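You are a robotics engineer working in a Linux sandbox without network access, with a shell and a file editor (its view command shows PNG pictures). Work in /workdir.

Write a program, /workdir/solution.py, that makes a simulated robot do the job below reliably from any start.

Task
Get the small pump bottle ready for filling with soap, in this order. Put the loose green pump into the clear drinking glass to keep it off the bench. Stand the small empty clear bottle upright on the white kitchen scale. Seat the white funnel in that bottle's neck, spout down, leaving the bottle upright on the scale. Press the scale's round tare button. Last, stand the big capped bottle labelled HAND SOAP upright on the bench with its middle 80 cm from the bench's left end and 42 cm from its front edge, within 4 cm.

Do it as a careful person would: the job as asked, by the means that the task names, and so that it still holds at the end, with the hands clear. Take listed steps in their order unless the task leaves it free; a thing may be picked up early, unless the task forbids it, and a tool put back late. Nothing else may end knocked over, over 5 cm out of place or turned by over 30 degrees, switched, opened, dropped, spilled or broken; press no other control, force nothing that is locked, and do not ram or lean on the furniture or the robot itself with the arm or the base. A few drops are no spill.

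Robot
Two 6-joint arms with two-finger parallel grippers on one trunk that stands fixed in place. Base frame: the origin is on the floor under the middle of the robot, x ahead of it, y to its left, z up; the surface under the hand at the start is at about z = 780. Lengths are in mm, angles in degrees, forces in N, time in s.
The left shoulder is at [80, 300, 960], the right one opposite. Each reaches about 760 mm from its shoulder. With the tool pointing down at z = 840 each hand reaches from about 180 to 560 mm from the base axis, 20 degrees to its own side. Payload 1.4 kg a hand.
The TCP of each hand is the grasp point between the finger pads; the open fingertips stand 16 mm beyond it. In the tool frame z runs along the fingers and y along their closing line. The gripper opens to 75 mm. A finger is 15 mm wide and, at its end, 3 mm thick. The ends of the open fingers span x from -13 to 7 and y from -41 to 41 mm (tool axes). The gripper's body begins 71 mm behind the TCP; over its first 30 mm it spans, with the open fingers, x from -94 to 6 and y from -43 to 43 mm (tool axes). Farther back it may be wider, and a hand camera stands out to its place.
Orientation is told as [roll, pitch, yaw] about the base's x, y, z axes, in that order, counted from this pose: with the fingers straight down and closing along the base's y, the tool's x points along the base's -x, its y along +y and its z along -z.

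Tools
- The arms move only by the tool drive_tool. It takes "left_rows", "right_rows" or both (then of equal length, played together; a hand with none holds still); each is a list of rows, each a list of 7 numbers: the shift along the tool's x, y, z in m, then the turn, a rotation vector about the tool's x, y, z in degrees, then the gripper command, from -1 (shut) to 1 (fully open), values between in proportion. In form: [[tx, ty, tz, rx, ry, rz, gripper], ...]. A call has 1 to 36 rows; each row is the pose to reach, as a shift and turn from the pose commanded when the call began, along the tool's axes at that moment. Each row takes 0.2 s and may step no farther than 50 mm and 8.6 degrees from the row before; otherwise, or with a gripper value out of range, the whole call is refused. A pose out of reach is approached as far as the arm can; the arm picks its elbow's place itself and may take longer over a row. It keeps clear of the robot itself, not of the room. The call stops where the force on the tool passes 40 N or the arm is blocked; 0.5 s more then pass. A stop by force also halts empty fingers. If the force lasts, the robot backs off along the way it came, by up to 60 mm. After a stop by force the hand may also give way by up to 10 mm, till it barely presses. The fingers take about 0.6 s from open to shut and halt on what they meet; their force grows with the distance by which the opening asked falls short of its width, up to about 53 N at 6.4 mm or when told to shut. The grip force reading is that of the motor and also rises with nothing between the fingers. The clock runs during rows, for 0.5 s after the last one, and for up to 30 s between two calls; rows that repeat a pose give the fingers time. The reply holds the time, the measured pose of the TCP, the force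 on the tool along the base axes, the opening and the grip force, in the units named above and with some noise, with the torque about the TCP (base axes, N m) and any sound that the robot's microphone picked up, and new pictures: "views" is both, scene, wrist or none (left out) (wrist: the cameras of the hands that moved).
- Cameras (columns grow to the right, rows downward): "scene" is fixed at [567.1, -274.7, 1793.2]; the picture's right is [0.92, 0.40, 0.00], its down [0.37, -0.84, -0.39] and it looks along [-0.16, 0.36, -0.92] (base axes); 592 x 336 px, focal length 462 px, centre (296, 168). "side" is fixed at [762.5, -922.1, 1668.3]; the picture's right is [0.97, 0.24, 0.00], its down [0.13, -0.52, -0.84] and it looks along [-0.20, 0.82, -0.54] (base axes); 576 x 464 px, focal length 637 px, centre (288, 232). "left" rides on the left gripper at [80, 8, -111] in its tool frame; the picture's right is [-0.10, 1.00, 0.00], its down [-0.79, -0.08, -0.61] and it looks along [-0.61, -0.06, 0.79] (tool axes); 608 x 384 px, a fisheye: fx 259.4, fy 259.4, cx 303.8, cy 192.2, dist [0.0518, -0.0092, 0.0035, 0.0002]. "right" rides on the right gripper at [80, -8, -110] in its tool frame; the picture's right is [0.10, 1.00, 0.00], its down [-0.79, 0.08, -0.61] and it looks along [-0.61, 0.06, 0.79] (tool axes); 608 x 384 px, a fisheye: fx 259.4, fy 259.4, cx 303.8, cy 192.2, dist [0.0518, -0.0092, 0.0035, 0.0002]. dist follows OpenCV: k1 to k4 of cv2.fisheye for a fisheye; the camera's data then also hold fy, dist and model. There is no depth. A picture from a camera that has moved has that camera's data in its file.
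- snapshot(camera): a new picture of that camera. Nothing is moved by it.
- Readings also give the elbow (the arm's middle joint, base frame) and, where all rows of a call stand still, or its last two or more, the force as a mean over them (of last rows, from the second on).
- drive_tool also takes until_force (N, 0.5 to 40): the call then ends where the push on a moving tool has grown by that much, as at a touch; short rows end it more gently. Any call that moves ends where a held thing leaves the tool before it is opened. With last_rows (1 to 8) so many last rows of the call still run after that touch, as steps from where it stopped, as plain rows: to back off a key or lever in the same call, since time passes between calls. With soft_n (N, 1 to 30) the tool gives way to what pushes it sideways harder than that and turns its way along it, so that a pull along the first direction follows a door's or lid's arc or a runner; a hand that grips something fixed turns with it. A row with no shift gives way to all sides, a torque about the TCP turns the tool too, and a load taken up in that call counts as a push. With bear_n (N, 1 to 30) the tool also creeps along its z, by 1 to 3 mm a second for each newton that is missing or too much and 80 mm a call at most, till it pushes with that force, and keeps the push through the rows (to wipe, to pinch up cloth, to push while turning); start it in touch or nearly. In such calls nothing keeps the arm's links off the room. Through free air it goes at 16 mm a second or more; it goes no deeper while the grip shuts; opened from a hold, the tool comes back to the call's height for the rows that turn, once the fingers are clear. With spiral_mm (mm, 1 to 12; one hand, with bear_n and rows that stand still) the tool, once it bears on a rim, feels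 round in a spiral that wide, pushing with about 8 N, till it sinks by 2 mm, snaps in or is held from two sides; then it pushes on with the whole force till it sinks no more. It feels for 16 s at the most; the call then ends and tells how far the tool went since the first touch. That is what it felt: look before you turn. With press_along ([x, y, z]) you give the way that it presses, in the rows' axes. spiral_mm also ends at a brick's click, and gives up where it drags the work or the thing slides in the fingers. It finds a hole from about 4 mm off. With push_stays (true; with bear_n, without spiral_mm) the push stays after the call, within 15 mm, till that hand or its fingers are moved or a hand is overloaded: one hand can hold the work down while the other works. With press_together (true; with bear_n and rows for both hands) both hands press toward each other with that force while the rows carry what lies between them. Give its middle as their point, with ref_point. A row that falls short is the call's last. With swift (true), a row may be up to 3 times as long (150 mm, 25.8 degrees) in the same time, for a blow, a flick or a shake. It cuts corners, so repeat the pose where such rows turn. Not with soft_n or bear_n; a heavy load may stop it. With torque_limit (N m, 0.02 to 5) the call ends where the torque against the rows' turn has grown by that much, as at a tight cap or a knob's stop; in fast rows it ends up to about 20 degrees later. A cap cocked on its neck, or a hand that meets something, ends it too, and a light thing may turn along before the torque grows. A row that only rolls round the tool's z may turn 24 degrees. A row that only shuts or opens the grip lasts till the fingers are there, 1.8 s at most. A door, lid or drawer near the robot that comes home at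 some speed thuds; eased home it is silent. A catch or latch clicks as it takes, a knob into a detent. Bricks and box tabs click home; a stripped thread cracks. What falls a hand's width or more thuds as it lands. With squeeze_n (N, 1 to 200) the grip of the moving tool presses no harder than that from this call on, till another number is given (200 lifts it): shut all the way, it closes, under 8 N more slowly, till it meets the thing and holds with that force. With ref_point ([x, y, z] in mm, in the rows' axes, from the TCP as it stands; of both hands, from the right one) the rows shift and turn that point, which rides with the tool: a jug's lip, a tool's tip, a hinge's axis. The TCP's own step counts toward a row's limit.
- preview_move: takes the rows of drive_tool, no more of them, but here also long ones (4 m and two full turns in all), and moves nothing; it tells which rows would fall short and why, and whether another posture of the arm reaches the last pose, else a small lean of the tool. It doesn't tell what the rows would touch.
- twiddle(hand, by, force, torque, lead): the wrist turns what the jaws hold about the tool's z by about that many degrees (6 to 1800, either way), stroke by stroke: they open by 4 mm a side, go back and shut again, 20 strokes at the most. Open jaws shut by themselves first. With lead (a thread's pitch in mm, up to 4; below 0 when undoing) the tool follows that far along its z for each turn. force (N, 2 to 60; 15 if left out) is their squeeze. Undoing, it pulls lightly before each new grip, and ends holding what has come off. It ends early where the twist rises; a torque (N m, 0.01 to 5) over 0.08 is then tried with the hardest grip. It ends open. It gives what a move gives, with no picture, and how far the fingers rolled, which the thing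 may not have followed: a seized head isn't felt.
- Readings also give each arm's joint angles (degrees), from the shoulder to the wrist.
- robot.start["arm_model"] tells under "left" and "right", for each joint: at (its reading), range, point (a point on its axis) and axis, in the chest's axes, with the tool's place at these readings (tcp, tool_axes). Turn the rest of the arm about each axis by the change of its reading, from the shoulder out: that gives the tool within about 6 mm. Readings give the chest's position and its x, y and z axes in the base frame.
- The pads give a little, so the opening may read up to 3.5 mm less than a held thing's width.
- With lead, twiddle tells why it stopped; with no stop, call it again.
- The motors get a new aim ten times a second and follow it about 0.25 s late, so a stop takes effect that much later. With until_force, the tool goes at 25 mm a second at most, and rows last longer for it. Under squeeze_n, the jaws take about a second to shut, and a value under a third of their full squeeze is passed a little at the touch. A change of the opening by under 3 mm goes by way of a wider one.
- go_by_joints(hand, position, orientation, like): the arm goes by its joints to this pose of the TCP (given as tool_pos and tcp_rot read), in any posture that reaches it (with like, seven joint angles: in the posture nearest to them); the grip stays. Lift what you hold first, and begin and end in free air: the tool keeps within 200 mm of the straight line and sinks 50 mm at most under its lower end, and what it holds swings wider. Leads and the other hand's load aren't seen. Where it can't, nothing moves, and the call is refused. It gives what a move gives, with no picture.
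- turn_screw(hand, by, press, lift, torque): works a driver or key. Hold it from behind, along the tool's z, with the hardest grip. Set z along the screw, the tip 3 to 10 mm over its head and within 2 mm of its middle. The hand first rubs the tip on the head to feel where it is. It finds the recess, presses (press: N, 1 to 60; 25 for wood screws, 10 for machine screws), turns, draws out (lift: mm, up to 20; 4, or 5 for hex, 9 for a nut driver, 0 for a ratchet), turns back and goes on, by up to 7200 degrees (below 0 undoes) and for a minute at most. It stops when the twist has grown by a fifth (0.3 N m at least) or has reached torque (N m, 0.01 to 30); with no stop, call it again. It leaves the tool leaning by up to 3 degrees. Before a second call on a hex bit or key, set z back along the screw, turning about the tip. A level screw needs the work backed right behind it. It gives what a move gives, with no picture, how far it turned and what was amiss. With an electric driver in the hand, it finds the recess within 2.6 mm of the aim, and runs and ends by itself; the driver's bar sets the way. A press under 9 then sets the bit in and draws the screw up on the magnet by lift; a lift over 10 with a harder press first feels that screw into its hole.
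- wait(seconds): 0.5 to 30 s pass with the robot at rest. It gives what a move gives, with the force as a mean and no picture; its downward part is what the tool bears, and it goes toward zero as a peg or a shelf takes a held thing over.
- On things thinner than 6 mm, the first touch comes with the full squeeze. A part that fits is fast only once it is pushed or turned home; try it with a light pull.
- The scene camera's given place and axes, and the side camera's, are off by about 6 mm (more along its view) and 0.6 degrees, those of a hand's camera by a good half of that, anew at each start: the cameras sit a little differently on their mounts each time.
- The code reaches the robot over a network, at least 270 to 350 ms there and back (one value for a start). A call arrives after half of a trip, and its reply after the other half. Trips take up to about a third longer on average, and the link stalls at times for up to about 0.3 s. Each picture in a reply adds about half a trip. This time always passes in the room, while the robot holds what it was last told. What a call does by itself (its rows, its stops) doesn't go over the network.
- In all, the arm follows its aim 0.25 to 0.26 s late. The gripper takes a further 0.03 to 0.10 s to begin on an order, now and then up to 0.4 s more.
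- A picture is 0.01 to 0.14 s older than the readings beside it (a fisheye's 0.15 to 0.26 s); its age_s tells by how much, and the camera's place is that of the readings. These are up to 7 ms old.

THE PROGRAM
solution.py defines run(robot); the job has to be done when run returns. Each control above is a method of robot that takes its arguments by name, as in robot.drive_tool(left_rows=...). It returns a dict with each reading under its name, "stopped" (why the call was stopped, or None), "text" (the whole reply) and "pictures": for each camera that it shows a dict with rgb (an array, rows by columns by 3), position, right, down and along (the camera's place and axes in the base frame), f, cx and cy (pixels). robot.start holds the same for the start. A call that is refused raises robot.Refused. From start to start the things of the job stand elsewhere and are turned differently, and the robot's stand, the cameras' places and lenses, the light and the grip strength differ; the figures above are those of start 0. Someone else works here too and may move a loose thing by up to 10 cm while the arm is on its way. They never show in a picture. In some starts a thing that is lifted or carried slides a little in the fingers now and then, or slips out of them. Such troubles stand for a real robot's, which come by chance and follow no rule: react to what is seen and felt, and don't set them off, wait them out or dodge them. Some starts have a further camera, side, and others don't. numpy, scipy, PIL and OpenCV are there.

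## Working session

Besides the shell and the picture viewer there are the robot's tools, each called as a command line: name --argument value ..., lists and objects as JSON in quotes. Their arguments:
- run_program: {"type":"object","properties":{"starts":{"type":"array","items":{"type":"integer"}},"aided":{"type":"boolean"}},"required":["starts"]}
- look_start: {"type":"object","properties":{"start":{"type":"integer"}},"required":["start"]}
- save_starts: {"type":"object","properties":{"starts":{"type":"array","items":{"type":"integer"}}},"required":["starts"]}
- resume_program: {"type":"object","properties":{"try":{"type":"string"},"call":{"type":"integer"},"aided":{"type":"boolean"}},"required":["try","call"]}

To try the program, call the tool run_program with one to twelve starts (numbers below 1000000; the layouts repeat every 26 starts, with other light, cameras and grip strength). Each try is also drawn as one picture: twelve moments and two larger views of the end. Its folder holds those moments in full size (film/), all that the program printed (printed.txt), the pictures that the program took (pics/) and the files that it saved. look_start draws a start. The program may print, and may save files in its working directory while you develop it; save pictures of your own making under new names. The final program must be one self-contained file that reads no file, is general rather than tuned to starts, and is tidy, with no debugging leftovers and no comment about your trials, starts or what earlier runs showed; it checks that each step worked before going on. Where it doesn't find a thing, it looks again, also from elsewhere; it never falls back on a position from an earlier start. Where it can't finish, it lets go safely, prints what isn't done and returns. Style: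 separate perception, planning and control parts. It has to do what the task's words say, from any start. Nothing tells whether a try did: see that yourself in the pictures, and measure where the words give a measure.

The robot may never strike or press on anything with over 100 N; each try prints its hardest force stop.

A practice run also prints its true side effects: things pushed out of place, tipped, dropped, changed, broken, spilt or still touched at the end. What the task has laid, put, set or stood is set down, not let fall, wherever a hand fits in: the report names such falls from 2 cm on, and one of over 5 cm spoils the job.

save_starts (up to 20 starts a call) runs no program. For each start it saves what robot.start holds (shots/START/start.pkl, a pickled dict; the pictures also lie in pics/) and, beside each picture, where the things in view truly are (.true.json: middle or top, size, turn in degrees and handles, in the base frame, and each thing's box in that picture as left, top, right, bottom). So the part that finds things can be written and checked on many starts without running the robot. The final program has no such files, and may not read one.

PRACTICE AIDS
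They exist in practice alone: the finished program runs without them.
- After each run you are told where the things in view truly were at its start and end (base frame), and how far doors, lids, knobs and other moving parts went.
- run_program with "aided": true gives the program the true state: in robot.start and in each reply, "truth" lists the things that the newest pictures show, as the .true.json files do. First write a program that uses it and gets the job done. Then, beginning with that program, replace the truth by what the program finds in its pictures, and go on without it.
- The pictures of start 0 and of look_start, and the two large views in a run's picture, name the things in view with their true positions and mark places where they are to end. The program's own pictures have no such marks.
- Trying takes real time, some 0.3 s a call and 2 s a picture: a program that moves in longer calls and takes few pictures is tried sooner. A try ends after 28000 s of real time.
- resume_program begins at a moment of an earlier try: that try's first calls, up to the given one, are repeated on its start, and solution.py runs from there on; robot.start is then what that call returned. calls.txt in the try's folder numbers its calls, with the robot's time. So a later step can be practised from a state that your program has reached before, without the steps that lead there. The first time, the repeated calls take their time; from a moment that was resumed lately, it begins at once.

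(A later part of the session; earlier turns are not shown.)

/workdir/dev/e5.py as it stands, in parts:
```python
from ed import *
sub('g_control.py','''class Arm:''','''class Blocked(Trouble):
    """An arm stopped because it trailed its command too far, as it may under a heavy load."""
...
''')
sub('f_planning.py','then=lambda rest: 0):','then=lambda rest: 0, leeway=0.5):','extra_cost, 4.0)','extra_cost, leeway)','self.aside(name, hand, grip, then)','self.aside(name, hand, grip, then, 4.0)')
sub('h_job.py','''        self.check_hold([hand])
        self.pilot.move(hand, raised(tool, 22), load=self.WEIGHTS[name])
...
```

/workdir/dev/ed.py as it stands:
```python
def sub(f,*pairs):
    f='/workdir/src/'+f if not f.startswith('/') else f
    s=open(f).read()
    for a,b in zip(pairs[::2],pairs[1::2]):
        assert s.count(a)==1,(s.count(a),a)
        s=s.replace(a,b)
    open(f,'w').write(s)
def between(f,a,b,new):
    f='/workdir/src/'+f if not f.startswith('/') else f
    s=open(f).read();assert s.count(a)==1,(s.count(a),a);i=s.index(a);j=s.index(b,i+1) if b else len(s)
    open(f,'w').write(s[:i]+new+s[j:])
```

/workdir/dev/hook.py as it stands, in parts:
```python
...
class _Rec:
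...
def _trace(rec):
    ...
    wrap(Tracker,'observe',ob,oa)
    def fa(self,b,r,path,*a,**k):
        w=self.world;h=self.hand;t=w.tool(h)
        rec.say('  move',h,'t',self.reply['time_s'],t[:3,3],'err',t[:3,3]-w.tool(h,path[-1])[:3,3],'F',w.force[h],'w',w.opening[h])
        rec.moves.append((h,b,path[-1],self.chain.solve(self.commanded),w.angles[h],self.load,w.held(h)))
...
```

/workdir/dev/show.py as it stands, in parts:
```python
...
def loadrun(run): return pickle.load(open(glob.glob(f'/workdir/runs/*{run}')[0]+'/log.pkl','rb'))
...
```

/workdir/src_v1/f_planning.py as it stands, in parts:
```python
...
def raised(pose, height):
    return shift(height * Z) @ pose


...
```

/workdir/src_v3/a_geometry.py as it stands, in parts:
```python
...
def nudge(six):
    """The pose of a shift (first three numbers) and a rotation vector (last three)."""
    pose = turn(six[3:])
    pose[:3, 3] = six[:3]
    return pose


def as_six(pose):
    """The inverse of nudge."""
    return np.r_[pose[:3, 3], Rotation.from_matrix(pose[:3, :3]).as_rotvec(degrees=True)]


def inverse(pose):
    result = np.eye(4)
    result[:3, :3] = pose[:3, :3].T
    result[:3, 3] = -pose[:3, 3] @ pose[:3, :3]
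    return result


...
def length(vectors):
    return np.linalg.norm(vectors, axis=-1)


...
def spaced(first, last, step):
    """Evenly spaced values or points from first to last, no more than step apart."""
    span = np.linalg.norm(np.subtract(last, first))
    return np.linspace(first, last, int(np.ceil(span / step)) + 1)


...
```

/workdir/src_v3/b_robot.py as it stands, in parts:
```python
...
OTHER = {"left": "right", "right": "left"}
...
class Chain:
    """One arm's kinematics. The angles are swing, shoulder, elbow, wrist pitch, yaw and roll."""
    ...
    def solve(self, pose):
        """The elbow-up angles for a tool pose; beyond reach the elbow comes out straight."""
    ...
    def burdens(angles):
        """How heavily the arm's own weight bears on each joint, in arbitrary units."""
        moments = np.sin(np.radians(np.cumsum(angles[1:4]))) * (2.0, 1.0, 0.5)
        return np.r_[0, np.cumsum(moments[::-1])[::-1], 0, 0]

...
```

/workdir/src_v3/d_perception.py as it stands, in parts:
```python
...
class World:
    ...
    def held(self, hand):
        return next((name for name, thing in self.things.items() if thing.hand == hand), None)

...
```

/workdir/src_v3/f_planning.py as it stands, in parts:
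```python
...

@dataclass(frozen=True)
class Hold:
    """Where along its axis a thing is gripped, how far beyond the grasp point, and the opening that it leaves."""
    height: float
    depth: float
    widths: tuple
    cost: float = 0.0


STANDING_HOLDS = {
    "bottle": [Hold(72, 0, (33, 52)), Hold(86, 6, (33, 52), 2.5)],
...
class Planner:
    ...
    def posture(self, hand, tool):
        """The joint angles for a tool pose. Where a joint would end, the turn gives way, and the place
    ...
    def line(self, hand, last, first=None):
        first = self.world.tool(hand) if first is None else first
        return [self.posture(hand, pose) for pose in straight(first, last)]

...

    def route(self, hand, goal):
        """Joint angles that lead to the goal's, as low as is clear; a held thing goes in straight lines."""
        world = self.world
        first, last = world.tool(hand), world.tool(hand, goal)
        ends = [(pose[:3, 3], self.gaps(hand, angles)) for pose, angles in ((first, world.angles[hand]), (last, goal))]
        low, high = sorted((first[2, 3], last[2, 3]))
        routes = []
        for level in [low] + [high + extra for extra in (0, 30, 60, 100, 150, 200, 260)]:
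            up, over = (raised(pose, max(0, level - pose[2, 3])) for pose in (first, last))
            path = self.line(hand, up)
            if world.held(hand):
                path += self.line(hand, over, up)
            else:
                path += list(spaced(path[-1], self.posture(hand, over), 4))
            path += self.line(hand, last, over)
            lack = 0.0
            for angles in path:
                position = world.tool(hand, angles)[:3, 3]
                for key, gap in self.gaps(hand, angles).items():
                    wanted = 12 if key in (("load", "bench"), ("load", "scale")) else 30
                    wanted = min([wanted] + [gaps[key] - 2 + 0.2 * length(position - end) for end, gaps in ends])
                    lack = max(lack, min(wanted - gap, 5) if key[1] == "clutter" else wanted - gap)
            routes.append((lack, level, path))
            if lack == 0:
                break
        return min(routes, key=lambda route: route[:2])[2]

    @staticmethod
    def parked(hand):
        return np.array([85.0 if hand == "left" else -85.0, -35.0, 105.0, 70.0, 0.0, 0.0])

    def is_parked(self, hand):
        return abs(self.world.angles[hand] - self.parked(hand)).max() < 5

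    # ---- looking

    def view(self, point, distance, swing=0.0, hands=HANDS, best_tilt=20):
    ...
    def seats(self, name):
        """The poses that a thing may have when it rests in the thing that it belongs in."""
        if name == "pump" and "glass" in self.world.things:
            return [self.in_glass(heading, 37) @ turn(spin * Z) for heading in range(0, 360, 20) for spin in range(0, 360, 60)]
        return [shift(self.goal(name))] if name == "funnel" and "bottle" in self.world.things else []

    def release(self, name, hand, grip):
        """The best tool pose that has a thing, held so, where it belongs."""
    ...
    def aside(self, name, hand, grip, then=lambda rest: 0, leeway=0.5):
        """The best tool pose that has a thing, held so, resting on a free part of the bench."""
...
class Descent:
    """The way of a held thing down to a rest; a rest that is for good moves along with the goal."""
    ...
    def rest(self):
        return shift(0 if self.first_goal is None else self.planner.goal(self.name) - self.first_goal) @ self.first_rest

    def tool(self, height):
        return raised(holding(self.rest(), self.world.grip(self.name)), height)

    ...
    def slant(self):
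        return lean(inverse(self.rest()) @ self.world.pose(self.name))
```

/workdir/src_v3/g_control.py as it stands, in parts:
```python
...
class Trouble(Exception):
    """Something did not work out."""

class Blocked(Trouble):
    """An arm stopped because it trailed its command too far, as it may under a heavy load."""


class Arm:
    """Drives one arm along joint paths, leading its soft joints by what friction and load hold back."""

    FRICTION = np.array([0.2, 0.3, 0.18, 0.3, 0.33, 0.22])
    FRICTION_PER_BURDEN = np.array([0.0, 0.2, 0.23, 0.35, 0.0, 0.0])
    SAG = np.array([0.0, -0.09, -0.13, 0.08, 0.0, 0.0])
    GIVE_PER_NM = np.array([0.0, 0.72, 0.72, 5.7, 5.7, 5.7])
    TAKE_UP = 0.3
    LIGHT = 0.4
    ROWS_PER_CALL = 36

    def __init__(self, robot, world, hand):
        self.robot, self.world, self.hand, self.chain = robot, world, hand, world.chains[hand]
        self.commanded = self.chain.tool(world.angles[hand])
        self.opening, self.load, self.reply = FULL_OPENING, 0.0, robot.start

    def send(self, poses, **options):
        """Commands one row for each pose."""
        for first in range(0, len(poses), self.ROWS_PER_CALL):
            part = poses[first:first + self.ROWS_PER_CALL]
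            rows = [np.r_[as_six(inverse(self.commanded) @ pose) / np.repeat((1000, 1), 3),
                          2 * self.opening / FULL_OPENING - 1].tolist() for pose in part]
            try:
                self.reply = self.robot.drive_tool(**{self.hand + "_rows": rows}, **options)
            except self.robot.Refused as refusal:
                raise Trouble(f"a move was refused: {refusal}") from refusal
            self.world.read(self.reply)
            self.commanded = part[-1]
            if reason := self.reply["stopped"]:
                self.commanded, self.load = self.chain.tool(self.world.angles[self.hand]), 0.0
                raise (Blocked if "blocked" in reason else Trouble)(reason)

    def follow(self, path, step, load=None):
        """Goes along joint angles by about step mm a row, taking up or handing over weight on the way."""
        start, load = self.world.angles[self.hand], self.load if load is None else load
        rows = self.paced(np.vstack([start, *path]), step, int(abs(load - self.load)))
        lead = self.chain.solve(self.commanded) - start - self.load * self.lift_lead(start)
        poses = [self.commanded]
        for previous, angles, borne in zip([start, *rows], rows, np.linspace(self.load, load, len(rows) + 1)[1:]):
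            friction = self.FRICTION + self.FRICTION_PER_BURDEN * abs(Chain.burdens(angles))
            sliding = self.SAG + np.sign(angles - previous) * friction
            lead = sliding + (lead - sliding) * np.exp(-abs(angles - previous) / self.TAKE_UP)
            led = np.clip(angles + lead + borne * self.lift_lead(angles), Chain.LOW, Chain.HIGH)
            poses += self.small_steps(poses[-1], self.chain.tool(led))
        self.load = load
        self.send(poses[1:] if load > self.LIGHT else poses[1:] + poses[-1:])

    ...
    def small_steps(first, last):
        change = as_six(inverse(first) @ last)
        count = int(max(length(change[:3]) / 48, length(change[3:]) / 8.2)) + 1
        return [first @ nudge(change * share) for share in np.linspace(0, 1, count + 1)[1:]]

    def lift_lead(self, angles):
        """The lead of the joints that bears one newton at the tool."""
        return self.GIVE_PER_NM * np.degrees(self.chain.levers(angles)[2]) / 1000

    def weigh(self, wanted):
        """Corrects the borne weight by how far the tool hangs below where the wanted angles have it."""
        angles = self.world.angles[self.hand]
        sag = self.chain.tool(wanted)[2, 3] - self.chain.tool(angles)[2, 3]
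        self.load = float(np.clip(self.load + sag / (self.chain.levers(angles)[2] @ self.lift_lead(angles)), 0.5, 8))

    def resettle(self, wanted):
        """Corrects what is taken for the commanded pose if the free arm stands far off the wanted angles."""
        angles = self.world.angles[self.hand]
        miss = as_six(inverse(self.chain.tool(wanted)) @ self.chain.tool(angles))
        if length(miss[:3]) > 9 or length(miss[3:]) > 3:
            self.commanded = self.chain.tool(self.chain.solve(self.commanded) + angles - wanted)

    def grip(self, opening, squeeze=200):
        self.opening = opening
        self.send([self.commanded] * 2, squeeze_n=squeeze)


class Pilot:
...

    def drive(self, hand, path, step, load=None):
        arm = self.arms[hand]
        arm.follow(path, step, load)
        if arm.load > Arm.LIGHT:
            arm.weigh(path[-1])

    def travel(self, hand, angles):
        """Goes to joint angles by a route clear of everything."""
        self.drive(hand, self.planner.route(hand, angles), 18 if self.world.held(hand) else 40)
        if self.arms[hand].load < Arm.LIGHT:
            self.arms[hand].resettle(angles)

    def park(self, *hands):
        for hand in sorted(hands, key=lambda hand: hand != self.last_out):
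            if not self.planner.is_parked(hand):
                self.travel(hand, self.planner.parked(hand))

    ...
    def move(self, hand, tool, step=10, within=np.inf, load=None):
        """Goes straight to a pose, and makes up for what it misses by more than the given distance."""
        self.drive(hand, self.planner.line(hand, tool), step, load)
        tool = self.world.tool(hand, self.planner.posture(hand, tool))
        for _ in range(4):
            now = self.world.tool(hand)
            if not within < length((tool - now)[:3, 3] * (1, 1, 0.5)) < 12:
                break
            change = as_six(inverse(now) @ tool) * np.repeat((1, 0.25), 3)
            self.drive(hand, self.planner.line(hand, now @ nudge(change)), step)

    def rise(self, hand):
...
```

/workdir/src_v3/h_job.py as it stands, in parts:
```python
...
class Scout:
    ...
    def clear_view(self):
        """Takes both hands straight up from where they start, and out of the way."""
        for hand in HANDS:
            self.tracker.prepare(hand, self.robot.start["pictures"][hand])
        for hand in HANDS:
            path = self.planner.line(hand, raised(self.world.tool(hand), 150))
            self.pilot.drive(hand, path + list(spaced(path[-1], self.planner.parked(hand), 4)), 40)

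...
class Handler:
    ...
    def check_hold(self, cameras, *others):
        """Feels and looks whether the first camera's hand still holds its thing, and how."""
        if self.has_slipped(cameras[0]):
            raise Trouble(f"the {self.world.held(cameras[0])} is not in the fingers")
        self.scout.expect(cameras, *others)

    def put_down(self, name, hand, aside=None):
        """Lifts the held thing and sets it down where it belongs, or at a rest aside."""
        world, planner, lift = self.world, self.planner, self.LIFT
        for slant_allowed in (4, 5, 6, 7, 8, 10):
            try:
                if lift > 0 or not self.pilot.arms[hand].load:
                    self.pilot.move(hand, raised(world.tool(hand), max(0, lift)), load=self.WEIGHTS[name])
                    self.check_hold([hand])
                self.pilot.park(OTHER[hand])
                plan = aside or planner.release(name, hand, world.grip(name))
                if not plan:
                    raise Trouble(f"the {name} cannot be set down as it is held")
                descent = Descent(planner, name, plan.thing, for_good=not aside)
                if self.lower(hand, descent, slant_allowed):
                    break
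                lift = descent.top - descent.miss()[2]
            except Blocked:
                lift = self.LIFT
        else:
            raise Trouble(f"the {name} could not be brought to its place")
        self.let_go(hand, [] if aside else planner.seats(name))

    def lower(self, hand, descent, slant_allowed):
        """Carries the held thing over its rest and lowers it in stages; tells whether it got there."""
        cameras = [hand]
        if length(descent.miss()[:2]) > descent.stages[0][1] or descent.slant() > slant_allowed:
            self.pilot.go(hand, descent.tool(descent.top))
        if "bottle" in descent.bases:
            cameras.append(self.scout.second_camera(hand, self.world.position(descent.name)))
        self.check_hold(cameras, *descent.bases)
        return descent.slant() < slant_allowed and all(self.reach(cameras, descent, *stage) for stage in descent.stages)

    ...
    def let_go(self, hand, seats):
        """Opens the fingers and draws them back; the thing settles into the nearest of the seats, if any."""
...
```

```bash
cd /workdir/dev; ./tr 019_start16 50 80 170 | grep -v "SEEK_IN_HAND" | head -90
```

```text
 50 look right [ 0. -0.2 -0.8] sca0.94 soa0.56 bot0.67 end0.82 grip [ 51.6 -0.4 48. -11.9 -129.7 5.1]
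 50 look right [ 0. 0. -0.] bot0.69 grip [ 51.6 -0.3 49. -12.5 -129.4 5.4]
 50 look right [ 0. 0. -0.] bot0.67 grip [ 52.1 -0.3 50. -16.1 -127. 6.8]
 50 LOWER right
 51 true clear bottle [632, -88, 868] -> [598, 76, 879]
 51 move right t 139.6 [597.4 78.1 884.2] err [-1.1 -0.3 -0.3] F [-1.9 -0.8 0.1] w 38.4
 52 look right [ 0.7 -2.3 -0.4] sca0.91 soa0.62 bot0.69 end0.79 grip [ 51.2 -0.5 48.2 -12.9 -130.1 5.4]
 52 look right [ 0. -0. -0.] bot0.70 grip [ 51.1 -0.4 48.7 -14.6 -130.4 6.2]
 52 look right [ 0. -0. -0.] bot0.70 grip [ 50.9 -0.4 49.4 -15.8 -131.2 6.6]
 52 REACH
 52 REACH
 53 true clear bottle [598, 76, 879] -> [599, 81, 862]
 53 move right t 143.0 [599.3 80.1 867.1] err [1. 1.1 2. ] F [1.1 0.1 1.8] w 38.4
 54 look right [ 0.1 -0.5 0.1] sca0.90 soa0.62 bot0.74 end0.88 grip [ 51.4 -0.4 48.1 -12.6 -129.9 5.4]
 54 look right [-0. 0. 0.] bot0.74 grip [ 51.5 -0.4 48. -12.2 -129.7 5.2]
 54 look right [-0. 0. 0.] bot0.74 grip [ 51.5 -0.6 47.6 -10.2 -129.9 4.2]
 54 LET_GO right
 55 grip (75,) w 74.9 0.0
 56 look right [ 0.2 0.2 -0.1] sca0.88 soa0.62 bot0.71 end0.93
 57 move right t 149.5 [552.2 47.3 912.4] err [-0.4 -0.2 -0.8] F [ 7.5 4.5 -0.4] w 74.9
 58 look right [-0.6 0.4 -0.6] sca0.85 soa0.57 bot0.59 end0.91
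 58 REVIEW
 59 move right t 156.7 [ 76.1 -531.9 1053.5] err [-0.3 -1. 1. ] F [ 2.4 -0.7 2.2] w 74.9
 60 look scene 0 fro0.90 sca0.83 soa0.56 pum0.75 fun0.93 gla0.95 bot0.61 end0.84
 60 look scene 0 fro0.90 sca0.83 soa0.56 pum0.79 fun0.93 gla0.95 bot0.62 end0.84
 60 BRING funnel
 60 plan grasp funnel ('right', 1.5, 'tilt', 65)
 60 PICK funnel
 61 move right t 162.4 [ 488.2 -296.7 897.5] err [-2.5 2.8 -1.6] F [0. 0. 1.5] w 74.9
 62 look right [ 0.2 -0.2 1.1] sca0.73 soa0.59 fun0.82 bot0.79
 63 true small funnel [598, -301, 816] -> [683, -303, 799]
 63 move right t 165.5 [ 530.6 -299.7 878.6] err [-0.8 -0.1 -1.2] F [-3.2 0.6 1.5] w 74.9
 64 look right [-0.2 1.5 -0.1] sca0.66 soa0.65 fun0.14 bot0.81
 64 SEEK_NEARBY funnel
 64 find funnel right 0.25[ 677. -345.] 0.25[ 705. -347.] 0.24[ 651. -339.] 0.24[ 731. -349.]
 64 try funnel 0.28 [ 677. -345. 816.] 0 0
 64 LOSE funnel
 64 TROUBLE the funnel is not where it was
 64 RECOVER left
 64 RECOVER right
 65 move right t 170.4 [ 529.3 -298.3 1035.4] err [-1.2 0.3 -0. ] F [ 0.3 0.8 -2.1] w 74.9
 65 REVIEW
 66 move right t 174.9 [ 76.6 -530.1 1053. ] err [-0.1 1.1 0.1] F [ 1.1 -0.9 2.1] w 74.9
 67 look scene 0 fro0.90 sca0.84 soa0.57 pum0.78 gla0.95 bot0.63 end0.84
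 67 look scene 0 fro0.90 sca0.84 soa0.57 pum0.79 gla0.95 bot0.64 end0.84
 67 LOCATE funnel
 67 find funnel scene 0.57[ 655. -491.] 0.57[ 649. -291.] 0.51[ 701. -533.] 0.49[ 625. -628.]
 67 find funnel scene 0.74[ 720. -303.] 0.54[ 695. -341.] 0.52[ 608. -319.] 0.52[ 695. -267.]
 67 VIEW
 68 move right t 181.9 [ 563.6 -300.2 990.4] err [-0.5 1.1 0.6] F [0.7 0.5 1.6] w 74.9
 69 CHOOSE funnel
 69 look right [ 0. -0.8 0.6] sca0.96 soa0.68 bot0.73
 69 try funnel 0.90 [ 688. -302. 800.] 66 179
 69 try funnel 0.56 [ 671. -316. 803.] 59 151
 69 look right [ 0. 0.1 -0. ] fun0.91
 69 look scene 0 fro0.90 sca0.84 soa0.57 pum0.79 gla0.95 bot0.61 end0.84 fun0.84
 69 BRING funnel
 69 plan grasp funnel None
 69 PICK funnel
 70 move right t 186.6 [ 594.5 -300.6 917.8] err [0.1 0. 1.4] F [ 0.9 -1.4 2. ] w 74.9
 71 look right [ 0.1 -0.2 0.3] sca0.96 soa0.68 bot0.84 fun0.88
 72 move right t 189.7 [ 615.9 -300.4 877.6] err [-0.2 0.8 0.2] F [-7.6 -0.1 -0.9] w 74.9
 73 look right [ 0. 0. -0.5] sca0.95 soa0.72 fun0.91
 74 move right t 192.6 [ 635.1 -301.9 842.9] err [ 0.3 -0.2 -0.6] F [-2.6 0.5 0.3] w 74.9
 75 look right [-0.1 1. -0.1] sca0.95 soa0.73 fun0.90
 76 move right t 195.5 [ 652.1 -301.8 813.4] err [ 0.9 0.1 -0.1] F [-7.8 -0.2 0.9] w 74.9
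 77 look right [-0.1 0.9 0. ] sca0.95 soa0.67 fun0.96
 78 grip (0, 12) w 63.6 15.9
 79 look right [ 0.1 -0.1 0.1] sca0.95 soa0.68 fun0.94 grip [ -41.7 -0.4 56.6 -102.1 109.5 -33.4]
 79 look right [-0. -0. -0.] fun0.94 grip [ -41.7 -0.3 56.7 -102.1 109.6 -33.6]
 79 look right [ 0. -0. 0.] fun0.94 grip [ -40.6 -0.2 57.4 -102.9 110.3 -32.7]
 79 PUT_DOWN funnel right
 80 true small funnel [683, -303, 799] -> [680, -303, 817]
 80 move right t 201.2 [ 650.6 -301.5 833.2] err [-2.4 -0.6 -4.8] F [ 1.5 0.5 -2.2] w 63.6
```

```bash
cd /workdir/dev; cat > e.py <<'EOF'
from ed import *
between('g_control.py','class Blocked(Trouble):','class Arm:','')
sub('g_control.py','''    LIGHT = 0.4
''','',
'''                raise (Blocked if "blocked" in reason else Trouble)(reason)''','''                raise Trouble(reason)''')
between('g_control.py','    def follow(self','    @staticmethod\n    def small_steps','''    def follow(self, *legs):
        """Goes along legs without a halt, and ends at rest."""
        angles, poses = self.world.angles[self.hand], [self.commanded]
        lead = self.chain.solve(self.commanded) - angles - self.load * self.lift_lead(angles)
        for leg in legs:
            load = self.load if leg.load is None else leg.load
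            rows = self.paced(np.vstack([angles, *leg.path]), leg)
            for row, borne in zip(rows, np.linspace(self.load, load, len(rows) + 1)[1:]):
                friction = self.FRICTION + self.FRICTION_PER_BURDEN * abs(Chain.burdens(row))
                sliding = self.SAG + np.sign(row - angles) * friction
                lead = sliding + (lead - sliding) * np.exp(-abs(row - angles) / self.TAKE_UP)
                led = np.clip(row + lead + borne * self.lift_lead(row), Chain.LOW, Chain.HIGH)
                poses += self.small_steps(poses[-1], self.chain.tool(led))
                angles = row
            self.load = load
        self.send(poses[1:] + poses[-1:])

    def paced(self, path, leg):
        """The joint angles of each row along a path, easing in and out."""
        tools = [self.chain.tool(angles) for angles in path]
        changes = np.array([as_six(inverse(a) @ b) for a, b in itertools.pairwise(tools)])
        travel = np.r_[0, np.cumsum(np.maximum(length(changes[:, :3]), 5.5 * length(changes[:, 3:])))]
        count = max(int(travel[-1] / leg.step) + 3, leg.least_rows)
        paces = np.minimum(3, np.minimum(np.arange(count), np.arange(count)[::-1]) + 1)
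        marks = travel[-1] * np.cumsum(paces) / paces.sum()
        return np.stack([np.interp(marks, travel, column) for column in path.T], axis=1)

''')
between('g_control.py','    def weigh(self','    def resettle','')
sub('g_control.py','''class Arm:''','''@dataclass
class Leg:
    """Joint angles to go along by about step mm a row, and the weight in N that is borne at their end."""
    path: list
    step: float
    load: float = None
    least_rows: int = 0


class Arm:''')
between('g_control.py','    def drive(self','    def park(self','''    def travel(self, hand, angles):
        """Goes to joint angles by a route clear of everything."""
        path = self.planner.route(hand, self.world.angles[hand], angles)
        self.arms[hand].follow(Leg(path, 18 if self.world.held(hand) else 40))
        self.arms[hand].resettle(angles)

''')
sub('g_control.py','''        self.drive(hand, self.planner.line(hand, tool), step, load)
''','''        self.arms[hand].follow(Leg(self.planner.line(hand, tool), step, load))
''','''            self.drive(hand, self.planner.line(hand, now @ nudge(change)), step)
''','''            self.arms[hand].follow(Leg(self.planner.line(hand, now @ nudge(change)), step))

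    def heave(self, hand, tool, lift, weight):
        """Lifts, carries and lowers a heavy thing in one go: an arm that halts under it counts as blocked."""
        planner, over = self.planner, raised(tool, lift)
        up = planner.line(hand, raised(self.world.tool(hand), lift))
        across = planner.route(hand, up[-1], planner.posture(hand, over))
        self.arms[hand].follow(Leg(up, 40, weight, 9), Leg(across, 40, weight, 15),
                               Leg(planner.line(hand, tool, over), 40, 0.0, 11))
''')
sub('f_planning.py','''    def route(self, hand, goal):
        """Joint angles that lead to the goal's, as low as is clear; a held thing goes in straight lines."""''','''    def route(self, hand, start, goal):
        """Joint angles that lead from start to goal, as low as is clear; a held thing goes in straight lines."""''',
'first, last = world.tool(hand), world.tool(hand, goal)','first, last = world.tool(hand, start), world.tool(hand, goal)',
'((first, world.angles[hand]), (last, goal))','((first, start), (last, goal))',
'path = self.line(hand, up)\n','path = self.line(hand, up, first)\n')
sub('h_job.py','''            self.pilot.drive(hand, path + list(spaced(path[-1], self.planner.parked(hand), 4)), 40)''',
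'''            self.pilot.arms[hand].follow(Leg(path + list(spaced(path[-1], self.planner.parked(hand), 4)), 40))''')
between('h_job.py','    def put_down(self','    def lower(self','''    def put_down(self, name, hand, aside=None):
        """Lifts the held thing and sets it down where it belongs, or at a rest aside."""
        world, planner, lift = self.world, self.planner, self.LIFT
        heavy = self.WEIGHTS[name] > 1
        for slant_allowed in (4, 5, 6, 7, 8, 10):
            if lift > 0 and not heavy:
                self.pilot.move(hand, raised(world.tool(hand), lift), load=self.WEIGHTS[name])
                self.check_hold([hand])
            self.pilot.park(OTHER[hand])
            plan = aside or planner.release(name, hand, world.grip(name))
            if not plan:
                raise Trouble(f"the {name} cannot be set down as it is held")
            descent = Descent(planner, name, plan.thing, for_good=not aside)
            if (self.heave if heavy else self.lower)(hand, descent, slant_allowed):
                return self.let_go(hand, [] if aside else planner.seats(name))
            lift = descent.top - descent.miss()[2]
        raise Trouble(f"the {name} could not be brought to its place")

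    def heave(self, hand, descent, slant_allowed):
        """Takes a heavy thing to its rest without a halt; tells whether it is seen to be there."""
        height, allowed = descent.stages[-1]
        self.pilot.heave(hand, descent.tool(height), descent.top, self.WEIGHTS[descent.name])
        self.check_hold([hand])
        miss = descent.miss()
        return length(miss[:2]) < allowed and miss[2] < 3 + slant_allowed and descent.slant() < slant_allowed

''')
sub('/workdir/dev/hook.py','def fa(self,b,r,path,*a,**k):\n','def fa(self,b,r,*legs):\n        path=legs[-1].path\n')
EOF
python e.py; python build.py hook.py; grep -n "LIGHT\|Blocked\|\.drive(\|weigh(" ../src/*
```

```text
../src/c_shapes.py:5:DARKER, LIGHTER, DARK_LINE, LIGHT_LINE, ANY_EDGE, GREY_EDGE, GREEN_EDGE, RIM = range(8)
../src/c_shapes.py:172:                    Outline.rectangle((12, 30), 0, DISPLAY, LIGHTER, 4),
../src/c_shapes.py:173:                    Outline.ring(9, BUTTON - Z, LIGHTER)]),
../src/c_shapes.py:191:    marks = [Outline.line(*np.array(ends) * (1, 1 if hand == "right" else -1, 1), Z, LIGHTER)
../src/c_shapes.py:196:        marks += [Outline.line(a, b, -side * Y, LIGHTER) for a, b in itertools.pairwise(inner)]
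../src/c_shapes.py:197:        marks += [Outline.line(a, b, side * Y, LIGHTER) for a, b in itertools.pairwise(outer)]
../src/d_perception.py:76:        if cue in (DARK_LINE, LIGHT_LINE):
../src/d_perception.py:81:            return np.maximum(self.response(LIGHT_LINE, pixels, normals), 0) + 0.7 * self.response(ANY_EDGE, pixels, normals)
../src/d_perception.py:88:        return slope(self.grey_slope) * (1 if cue == LIGHTER else -1)
```

run_program --starts '[20,17,0,3,5,18]' --aided true

```text
start 20: the program ran to its end; ended at 286 s after 123 calls; force stops 0; side effects: none; picture: runs/020_start20/film.png
truly, at the start (base frame, mm): green pump middle [520.0, -185.0, 794.0], turned 0.0 degrees; tumbler middle [411.0, -175.0, 826.0], turned -1.0 degrees; clear bottle middle [637.0, -79.0, 844.0], turned -76.0 degrees; kitchen scale pan top [598.0, 80.0, 798.0], turned -90.0 degrees; small funnel middle [614.0, -197.0, 816.0], turned 120.0 degrees; kitchen scale tare button middle [494.0, 25.0, 799.0], slid to -0.0 (shut 0.0, open 2.0); soap refill bottle middle [794.0, -78.0, 868.0], turned 62.0 degrees; bench top [830.0, -200.0, 780.0], turned -90.0 degrees; green pump head middle [515.0, -270.0, 792.0], slid to -0.0 (shut 0.0, open 11.0); kitchen scale middle [580.0, 80.0, 789.0], turned -90.0 degrees; mug middle [670.0, -540.0, 827.0], turned -115.0 degrees; face cloth middle [751.0, 399.0, 783.0], its own corners [[588.0, 549.0, 783.0], [601.0, 247.0, 783.0], [905.0, 255.0, 783.0], [891.0, 557.0, 783.0]], 100% lying open
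truly, at the end (base frame, mm): green pump middle [417.0, -171.0, 844.0], turned 25.0 degrees; tumbler middle [411.0, -175.0, 826.0], turned -1.0 degrees; clear bottle middle [599.0, 80.0, 862.0], turned -32.0 degrees; kitchen scale pan top [598.0, 80.0, 798.0], turned -90.0 degrees; small funnel middle [599.0, 80.0, 930.0], turned 115.0 degrees; kitchen scale tare button middle [494.0, 25.0, 799.0], slid to -0.0 (shut 0.0, open 2.0); soap refill bottle middle [742.0, -195.0, 868.0], turned 54.0 degrees; bench top [830.0, -200.0, 780.0], turned -90.0 degrees
truly, parts that move: kitchen scale tare button slides from 0 (shut) to 2 (open) mm: -0 at the start, -0 to 2 on the way, -0 at the end; green pump head slides from 0 (shut) to 11 (open) mm: -0 at the start, -0 to -0 on the way, -0 at the end
124 calls; cpu 34; []

start 17: the program ran to its end; ended at 379 s after 155 calls; force stops 0; side effects: none; picture: runs/020_start17/film.png
truly, at the start (base frame, mm): green pump middle [470.0, -135.0, 794.0], turned 0.0 degrees; tumbler middle [483.0, -14.0, 826.0], turned 93.0 degrees; clear bottle middle [593.0, -17.0, 844.0], turned 95.0 degrees; kitchen scale pan top [548.0, 130.0, 798.0], turned -90.0 degrees; small funnel middle [602.0, -294.0, 816.0], turned 165.0 degrees; kitchen scale tare button middle [444.0, 75.0, 799.0], slid to -0.0 (shut 0.0, open 2.0); soap refill bottle middle [762.0, -22.0, 868.0], turned 143.0 degrees; bench top [780.0, -150.0, 780.0], turned -90.0 degrees; green pump head middle [465.0, -220.0, 792.0], slid to -0.0 (shut 0.0, open 11.0); kitchen scale middle [530.0, 130.0, 789.0], turned -90.0 degrees; mug middle [620.0, -490.0, 827.0], turned -115.0 degrees; face cloth middle [701.0, 449.0, 783.0], its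 own corners [[538.0, 599.0, 783.0], [551.0, 297.0, 783.0], [855.0, 305.0, 783.0], [841.0, 607.0, 783.0]], 100% lying open; mug middle [600.0, -640.0, 827.0], turned -75.0 degrees
truly, at the end (base frame, mm): green pump middle [487.0, -8.0, 844.0], turned 23.0 degrees; tumbler middle [483.0, -14.0, 826.0], turned 93.0 degrees; clear bottle middle [548.0, 128.0, 862.0], turned 116.0 degrees; kitchen scale pan top [548.0, 130.0, 798.0], turned -90.0 degrees; small funnel middle [548.0, 128.0, 930.0], turned -148.0 degrees; kitchen scale tare button middle [444.0, 75.0, 799.0], slid to -0.0 (shut 0.0, open 2.0); soap refill bottle middle [693.0, -148.0, 868.0], turned 135.0 degrees; bench top [780.0, -150.0, 780.0], turned -90.0 degrees
truly, parts that move: kitchen scale tare button slides from 0 (shut) to 2 (open) mm: -0 at the start, -0 to 2 on the way, -0 at the end; green pump head slides from 0 (shut) to 11 (open) mm: -0 at the start, -0 to -0 on the way, -0 at the end
156 calls; cpu 55; []

start 0: the program ran to its end; ended at 333 s after 159 calls; force stops 0; side effects: none; picture: runs/020_start0/film.png
truly, at the start (base frame, mm): green pump middle [420.0, 15.0, 794.0], turned 0.0 degrees; tumbler middle [283.0, 107.0, 826.0], turned -18.0 degrees; clear bottle middle [546.0, 134.0, 844.0], turned 62.0 degrees; kitchen scale pan top [498.0, 280.0, 798.0], turned -90.0 degrees; small funnel middle [607.0, -4.0, 816.0], turned -61.0 degrees; kitchen scale tare button middle [394.0, 225.0, 799.0], slid to -0.0 (shut 0.0, open 2.0); soap refill bottle middle [701.0, 139.0, 868.0], turned -89.0 degrees; bench top [730.0, 0.0, 780.0], turned -90.0 degrees; kitchen scale middle [480.0, 280.0, 789.0], turned -90.0 degrees; mug middle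 [570.0, -340.0, 827.0], turned -115.0 degrees; mug middle [550.0, -490.0, 827.0], turned -75.0 degrees; green pump head middle [415.0, -70.0, 792.0], slid to -0.0 (shut 0.0, open 11.0); refill bottle cap middle [701.0, 139.0, 950.0], turned -89.0 degrees; teaspoon middle [760.0, -330.0, 787.0], turned -6.0 degrees; face cloth middle [651.0, 599.0, 783.0], its own corners [[488.0, 749.0, 783.0], [501.0, 447.0, 783.0], [805.0, 455.0, 783.0], [791.0, 757.0, 783.0]], 100% lying open; night light middle [562.0, -666.0, 800.0], turned 110.0 degrees
truly, at the end (base frame, mm): green pump middle [280.0, 100.0, 843.0], turned -5.0 degrees; tumbler middle [283.0, 107.0, 826.0], turned -18.0 degrees; clear bottle middle [484.0, 280.0, 862.0], turned 72.0 degrees; kitchen scale pan top [498.0, 280.0, 798.0], turned -90.0 degrees; small funnel middle [484.0, 280.0, 930.0], turned -34.0 degrees; kitchen scale tare button middle [394.0, 225.0, 799.0], slid to -0.0 (shut 0.0, open 2.0); soap refill bottle middle [642.0, 2.0, 868.0], turned -102.0 degrees; bench top [730.0, 0.0, 780.0], turned -90.0 degrees
truly, parts that move: kitchen scale tare button slides from 0 (shut) to 2 (open) mm: -0 at the start, -0 to 2 on the way, -0 at the end; green pump head slides from 0 (shut) to 11 (open) mm: -0 at the start, -0 to -0 on the way, -0 at the end; kettle switch turns from 0 (shut) to 14 (open) degrees: 0 at the start, 0 to 0 on the way, 0 at the end
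160 calls; cpu 34; []

start 3: the program ran to its end; ended at 292 s after 126 calls; force stops 0; side effects: none; picture: runs/020_start3/film.png
truly, at the start (base frame, mm): green pump middle [470.0, -85.0, 794.0], turned 0.0 degrees; tumbler middle [340.0, 75.0, 826.0], turned 145.0 degrees; clear bottle middle [583.0, 17.0, 844.0], turned 38.0 degrees; kitchen scale pan top [548.0, 180.0, 798.0], turned -90.0 degrees; small funnel middle [581.0, -218.0, 816.0], turned 18.0 degrees; kitchen scale tare button middle [444.0, 125.0, 799.0], slid to -0.0 (shut 0.0, open 2.0); soap refill bottle middle [731.0, 14.0, 868.0], turned 58.0 degrees; bench top [780.0, -100.0, 780.0], turned -90.0 degrees; green pump head middle [465.0, -170.0, 792.0], slid to -0.0 (shut 0.0, open 11.0); kitchen scale middle [530.0, 180.0, 789.0], turned -90.0 degrees; mug middle [620.0, -440.0, 827.0], turned -115.0 degrees; mug middle [600.0, -590.0, 827.0], turned -75.0 degrees; face cloth middle [701.0, 499.0, 783.0], its own corners [[538.0, 649.0, 783.0], [551.0, 347.0, 783.0], [855.0, 355.0, 783.0], [841.0, 657.0, 783.0]], 100% lying open; refill bottle cap middle [731.0, 14.0, 950.0], turned 58.0 degrees
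truly, at the end (base frame, mm): green pump middle [348.0, 78.0, 844.0], turned 118.0 degrees; tumbler middle [340.0, 75.0, 826.0], turned 145.0 degrees; clear bottle middle [551.0, 180.0, 862.0], turned 83.0 degrees; kitchen scale pan top [548.0, 180.0, 798.0], turned -90.0 degrees; small funnel middle [551.0, 180.0, 930.0], turned 67.0 degrees; kitchen scale tare button middle [444.0, 125.0, 799.0], slid to -0.0 (shut 0.0, open 2.0); soap refill bottle middle [686.0, -102.0, 868.0], turned 50.0 degrees; bench top [780.0, -100.0, 780.0], turned -90.0 degrees
truly, parts that move: kitchen scale tare button slides from 0 (shut) to 2 (open) mm: -0 at the start, -0 to 1.4 on the way, -0 at the end; green pump head slides from 0 (shut) to 11 (open) mm: -0 at the start, -0 to -0 on the way, -0 at the end
127 calls; cpu 33; []

start 5: the program ran to its end; ended at 285 s after 123 calls; force stops 0; side effects: none; picture: runs/020_start5/film.png
truly, at the start (base frame, mm): green pump middle [370.0, -135.0, 794.0], turned 0.0 degrees; tumbler middle [278.0, -124.0, 826.0], turned -25.0 degrees; clear bottle middle [486.0, -36.0, 844.0], turned 128.0 degrees; kitchen scale pan top [448.0, 130.0, 798.0], turned -90.0 degrees; small funnel middle [496.0, -133.0, 816.0], turned 36.0 degrees; kitchen scale tare button middle [344.0, 75.0, 799.0], slid to -0.0 (shut 0.0, open 2.0); soap refill bottle middle [667.0, -42.0, 868.0], turned -15.0 degrees; bench top [680.0, -150.0, 780.0], turned -90.0 degrees; green pump head middle [365.0, -220.0, 792.0], slid to -0.0 (shut 0.0, open 11.0); kitchen scale middle [430.0, 130.0, 789.0], turned -90.0 degrees; mug middle [520.0, -490.0, 827.0], turned -115.0 degrees; face cloth middle [601.0, 449.0, 783.0], its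 own corners [[438.0, 599.0, 783.0], [451.0, 297.0, 783.0], [755.0, 305.0, 783.0], [741.0, 607.0, 783.0]], 100% lying open; mug middle [500.0, -640.0, 827.0], turned -75.0 degrees; refill bottle cap middle [667.0, -42.0, 950.0], turned -15.0 degrees; teaspoon middle [710.0, -480.0, 787.0], turned -6.0 degrees
truly, at the end (base frame, mm): green pump middle [287.0, -123.0, 844.0], turned 91.0 degrees; tumbler middle [278.0, -124.0, 826.0], turned -25.0 degrees; clear bottle middle [442.0, 132.0, 862.0], turned 161.0 degrees; kitchen scale pan top [448.0, 130.0, 798.0], turned -90.0 degrees; small funnel middle [442.0, 132.0, 930.0], turned 57.0 degrees; kitchen scale tare button middle [344.0, 75.0, 799.0], slid to -0.0 (shut 0.0, open 2.0); soap refill bottle middle [574.0, -147.0, 868.0], turned -21.0 degrees; bench top [680.0, -150.0, 780.0], turned -90.0 degrees
truly, parts that move: kitchen scale tare button slides from 0 (shut) to 2 (open) mm: -0 at the start, -0 to 2 on the way, -0 at the end; green pump head slides from 0 (shut) to 11 (open) mm: -0 at the start, -0 to -0 on the way, -0 at the end
124 calls; cpu 39; []

start 18: the program ran to its end; ended at 286 s after 123 calls; force stops 0; side effects: none; picture: runs/020_start18/film.png
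truly, at the start (base frame, mm): green pump middle [420.0, -185.0, 794.0], turned 0.0 degrees; tumbler middle [300.0, -113.0, 826.0], turned 75.0 degrees; clear bottle middle [544.0, -66.0, 844.0], turned -174.0 degrees; kitchen scale pan top [498.0, 80.0, 798.0], turned -90.0 degrees; small funnel middle [581.0, -211.0, 816.0], turned 133.0 degrees; kitchen scale tare button middle [394.0, 25.0, 799.0], slid to -0.0 (shut 0.0, open 2.0); soap refill bottle middle [698.0, -61.0, 868.0], turned -76.0 degrees; bench top [730.0, -200.0, 780.0], turned -90.0 degrees; green pump head middle [415.0, -270.0, 792.0], slid to -0.0 (shut 0.0, open 11.0); kitchen scale middle [480.0, 80.0, 789.0], turned -90.0 degrees; face cloth middle [651.0, 399.0, 783.0], its own corners [[488.0, 549.0, 783.0], [501.0, 247.0, 783.0], [805.0, 255.0, 783.0], [791.0, 557.0, 783.0]], 100% lying open; mug middle [570.0, -540.0, 827.0], turned -115.0 degrees; refill bottle cap middle [698.0, -61.0, 950.0], turned -76.0 degrees; mug middle [550.0, -690.0, 827.0], turned -75.0 degrees
truly, at the end (base frame, mm): green pump middle [301.0, -106.0, 844.0], turned 102.0 degrees; tumbler middle [300.0, -113.0, 826.0], turned 75.0 degrees; clear bottle middle [498.0, 81.0, 862.0], turned -159.0 degrees; kitchen scale pan top [498.0, 80.0, 798.0], turned -90.0 degrees; small funnel middle [497.0, 81.0, 930.0], turned 165.0 degrees; kitchen scale tare button middle [394.0, 25.0, 799.0], slid to -0.0 (shut 0.0, open 2.0); soap refill bottle middle [644.0, -189.0, 868.0], turned -87.0 degrees; bench top [730.0, -200.0, 780.0], turned -90.0 degrees
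truly, parts that move: kitchen scale tare button slides from 0 (shut) to 2 (open) mm: -0 at the start, -0 to 2 on the way, -0 at the end; green pump head slides from 0 (shut) to 11 (open) mm: -0 at the start, -0 to -0 on the way, -0 at the end
124 calls; cpu 33; []
```

```bash
cd /workdir/dev; cat > t41.py <<'EOF'
from show import *
np.set_printoptions(suppress=True,precision=1,linewidth=220)
for d in sorted(sum((glob.glob('/workdir/runs/'+a+'*') for a in sys.argv[1:]),[])):
    log,looks,moves=loadrun(d.split('/')[-1])
    cl=[i for i,l in enumerate(log) if 'click' in l[2]['text']]
    if not cl: print(d,'no click');continue
    i0=cl[0];h='right' if 'right_rows' in log[i0][1] else 'left'
    print(d[-11:],h,cl,[[x for x in log[i][2]['text'].split('\n') if 'click' in x] for i in cl])
    for i in range(i0-4,i0+3):
        n,k,r=log[i]
        if n=='drive_tool': print('    ',i,r[h+'_tool_pos'],r[h+'_tcp_rot'],r[h+'_wrist_force'])
EOF
export OMP_NUM_THREADS=1; python t41.py 020; grep -n "TARE" -A22 ../runs/020_start3/trace.txt | cut -c1-150
```

```text
/020_start0 left [130] [['heard: click']]
     126 [387.5, 225.9, 819.3] [-3.2, -39.6, -7.9] [0.3, -0.5, 1.7]
     127 [386.7, 226.5, 819.0] [-3.2, -39.3, -7.9] [-0.8, -0.7, -1.9]
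     128 [387.7, 225.7, 820.1] [-3.2, -39.3, -7.9] [-1.0, 0.3, -1.4]
     129 [389.2, 225.7, 821.4] [-3.2, -39.3, -7.9] [-0.8, -1.2, -1.7]
     130 [390.8, 225.1, 814.3] [-3.4, -40.6, -7.6] [-2.5, 1.2, 6.7]
     131 [394.1, 224.3, 814.1] [-3.5, -41.5, -7.5] [-3.2, 0.8, 6.5]
     132 [387.1, 226.8, 862.9] [-3.1, -40.2, -7.8] [-0.2, -0.2, -3.0]
020_start17 left [133] [['heard: click']]
     130 [441.3, 73.7, 841.3] [2.2, -37.2, -34.3] [-0.4, -1.1, 2.1]
     132 [441.6, 73.2, 828.5] [2.2, -37.1, -34.3] [-0.3, -0.3, 2.2]
     133 [441.3, 72.1, 821.0] [2.2, -37.3, -34.4] [-0.2, 0.7, 2.6]
     134 [442.3, 72.2, 819.7] [2.1, -37.7, -34.0] [-0.8, 1.1, 5.2]
     135 [441.1, 73.9, 868.6] [2.0, -37.2, -33.9] [0.3, 0.7, -2.2]
020_start18 right [101] [['heard: click']]
     97 [388.5, 30.9, 840.7] [1.0, -30.5, 1.6] [-1.0, 0.3, 2.0]
     99 [389.0, 30.8, 827.5] [0.7, -30.3, 1.8] [-0.1, 0.2, 1.0]
     100 [388.6, 30.7, 821.0] [0.7, -30.3, 1.8] [-0.7, -0.2, 2.8]
     101 [388.3, 30.9, 818.9] [0.6, -30.4, 1.9] [-4.1, -2.2, 3.6]
     102 [388.7, 30.6, 818.6] [0.5, -30.4, 2.0] [-1.4, -0.1, 6.6]
     103 [389.1, 29.5, 870.2] [0.4, -30.3, 2.1] [-0.6, -0.5, -2.0]
020_start20 right [100] [['heard: click']]
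     97 [491.7, 36.2, 834.0] [-1.9, -34.8, 42.2] [0.5, -0.4, 1.5]
     98 [491.0, 37.7, 834.5] [-1.9, -34.8, 42.3] [-4.7, -4.0, 0.7]
     99 [494.7, 40.0, 830.1] [-2.0, -35.2, 42.3] [-2.0, -1.3, 1.6]
     100 [495.2, 39.8, 827.2] [-1.8, -35.6, 42.0] [0.7, 1.5, 3.5]
     101 [494.9, 40.6, 826.8] [-1.9, -35.7, 42.1] [-0.1, -1.6, 5.0]
     102 [492.2, 36.9, 877.8] [-1.8, -34.7, 42.1] [-2.0, -1.7, -1.8]
/020_start3 right [104] [['heard: click']]
     100 [445.2, 128.6, 844.5] [-8.4, -53.1, 117.8] [0.5, -0.5, 1.1]
     102 [445.1, 129.3, 832.2] [-8.5, -53.1, 117.9] [0.2, 0.1, 0.8]
     103 [446.3, 130.0, 826.5] [-9.1, -53.3, 118.4] [0.3, -0.4, 1.4]
     104 [447.1, 132.4, 825.3] [-10.4, -53.8, 119.6] [2.0, 0.6, 3.1]
     105 [447.6, 132.4, 824.6] [-10.6, -53.8, 120.2] [-0.2, -1.3, 2.0]
     106 [446.0, 129.9, 879.2] [-9.0, -53.1, 118.3] [12.4, 7.5, -0.7]
/020_start5 left [101] [['heard: click']]
     97 [338.6, 72.6, 840.4] [-0.3, -31.5, -39.4] [-2.1, -0.2, 2.3]
     99 [340.7, 76.1, 826.6] [0.2, -31.5, -39.2] [-0.3, 0.4, 1.8]
     100 [339.5, 74.6, 827.0] [0.0, -31.5, -39.3] [-1.4, 1.6, 0.7]
     101 [339.2, 74.5, 819.8] [0.0, -31.6, -39.2] [0.1, 0.7, 3.3]
     102 [339.3, 74.8, 818.6] [0.0, -31.6, -39.2] [-1.3, 1.5, 7.7]
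     103 [340.8, 74.3, 869.2] [-0.3, -31.7, -39.1] [-0.1, -0.3, -2.8]
273: 97 TARE
274- 97 plan press ('right', 5.8, 'tilt', 50)
275- 98   move right t 229.9 [452.2 119.2 866.2] err [1.2 1.2 1.6] F [-6.7 -4.   0.4] w 0.0
276- 99   look right [ 1.3 -0.3 -0.3] fro0.62 sca0.81 pum0.56 fun0.84 gla0.48 end0.91 bot0.73
277-100   move right t 232.8 [451.3 118.2 833.3] err [ 0.4 -0.1 -1.3] F [ 0.5 -0.5  1.1] w 0.0
278-101   look right [ 0.1 -0.2  0.1] fro0.65 sca0.71 pum0.75 fun0.82 gla0.67 end0.87 bot0.73
279-102   move right t 235.3 [451.4 118.6 821.1] err [ 0.4  0.3 -0.4] F [0.2 0.1 0.8] w 0.0
280-103   move right t 237.4 [452.6 119.3 815.3] err [1.6 1.  2.7] F [ 0.3 -0.4  1.4] w 0.0
281-104 TEXT None ['heard: click']
282-104   move right t 239.4 [453.5 121.8 813.9] err [2.5 3.5 5.3] F [2.  0.6 3.1] w 0.0
283-105   move right t 241.6 [454.  121.8 813.2] err [3.  3.5 8.6] F [-0.2 -1.3  2. ] w 0.0
284-106   move right t 244.3 [452.  119.8 867.9] err [1.1 1.4 3.3] F [12.4  7.5 -0.7] w 0.0
285-106 REVIEW
286-107   move right t 251.8 [  85.8 -511.4 1038.8] err [-0.2  0.1  0.9] F [ 1.1 -0.9  1.2] w 0.0
287-108   look scene 0 fro0.80 sca0.78 soa0.55 pum0.56 fun0.71 gla0.95 bot0.47
288-108   look scene 0 fro0.80 sca0.78 soa0.55 pum0.56 fun0.72 gla0.95 bot0.47
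289-108 BRING soap
290-108 plan grasp soap ('right', 2.2, 'tilt', 80)
291-108 PICK soap
292-109   move right t 259.0 [623.5 -38.5 967.8] err [ 0.5  0.7 -0.1] F [-4.7 -3.   0.7] w 75.0
293-110   look right [ 0.8 -0.3  0.1] sca0.96 soa0.58 fun0.74 bot0.66
294-111   move right t 262.0 [662.9 -20.2 960.6] err [0.  0.8 0.5] F [-5.2 -2.5  0.4] w 75.0
295-112   look right [ 0.4 -0.   0.6] soa0.55 fun0.74 bot0.63
```

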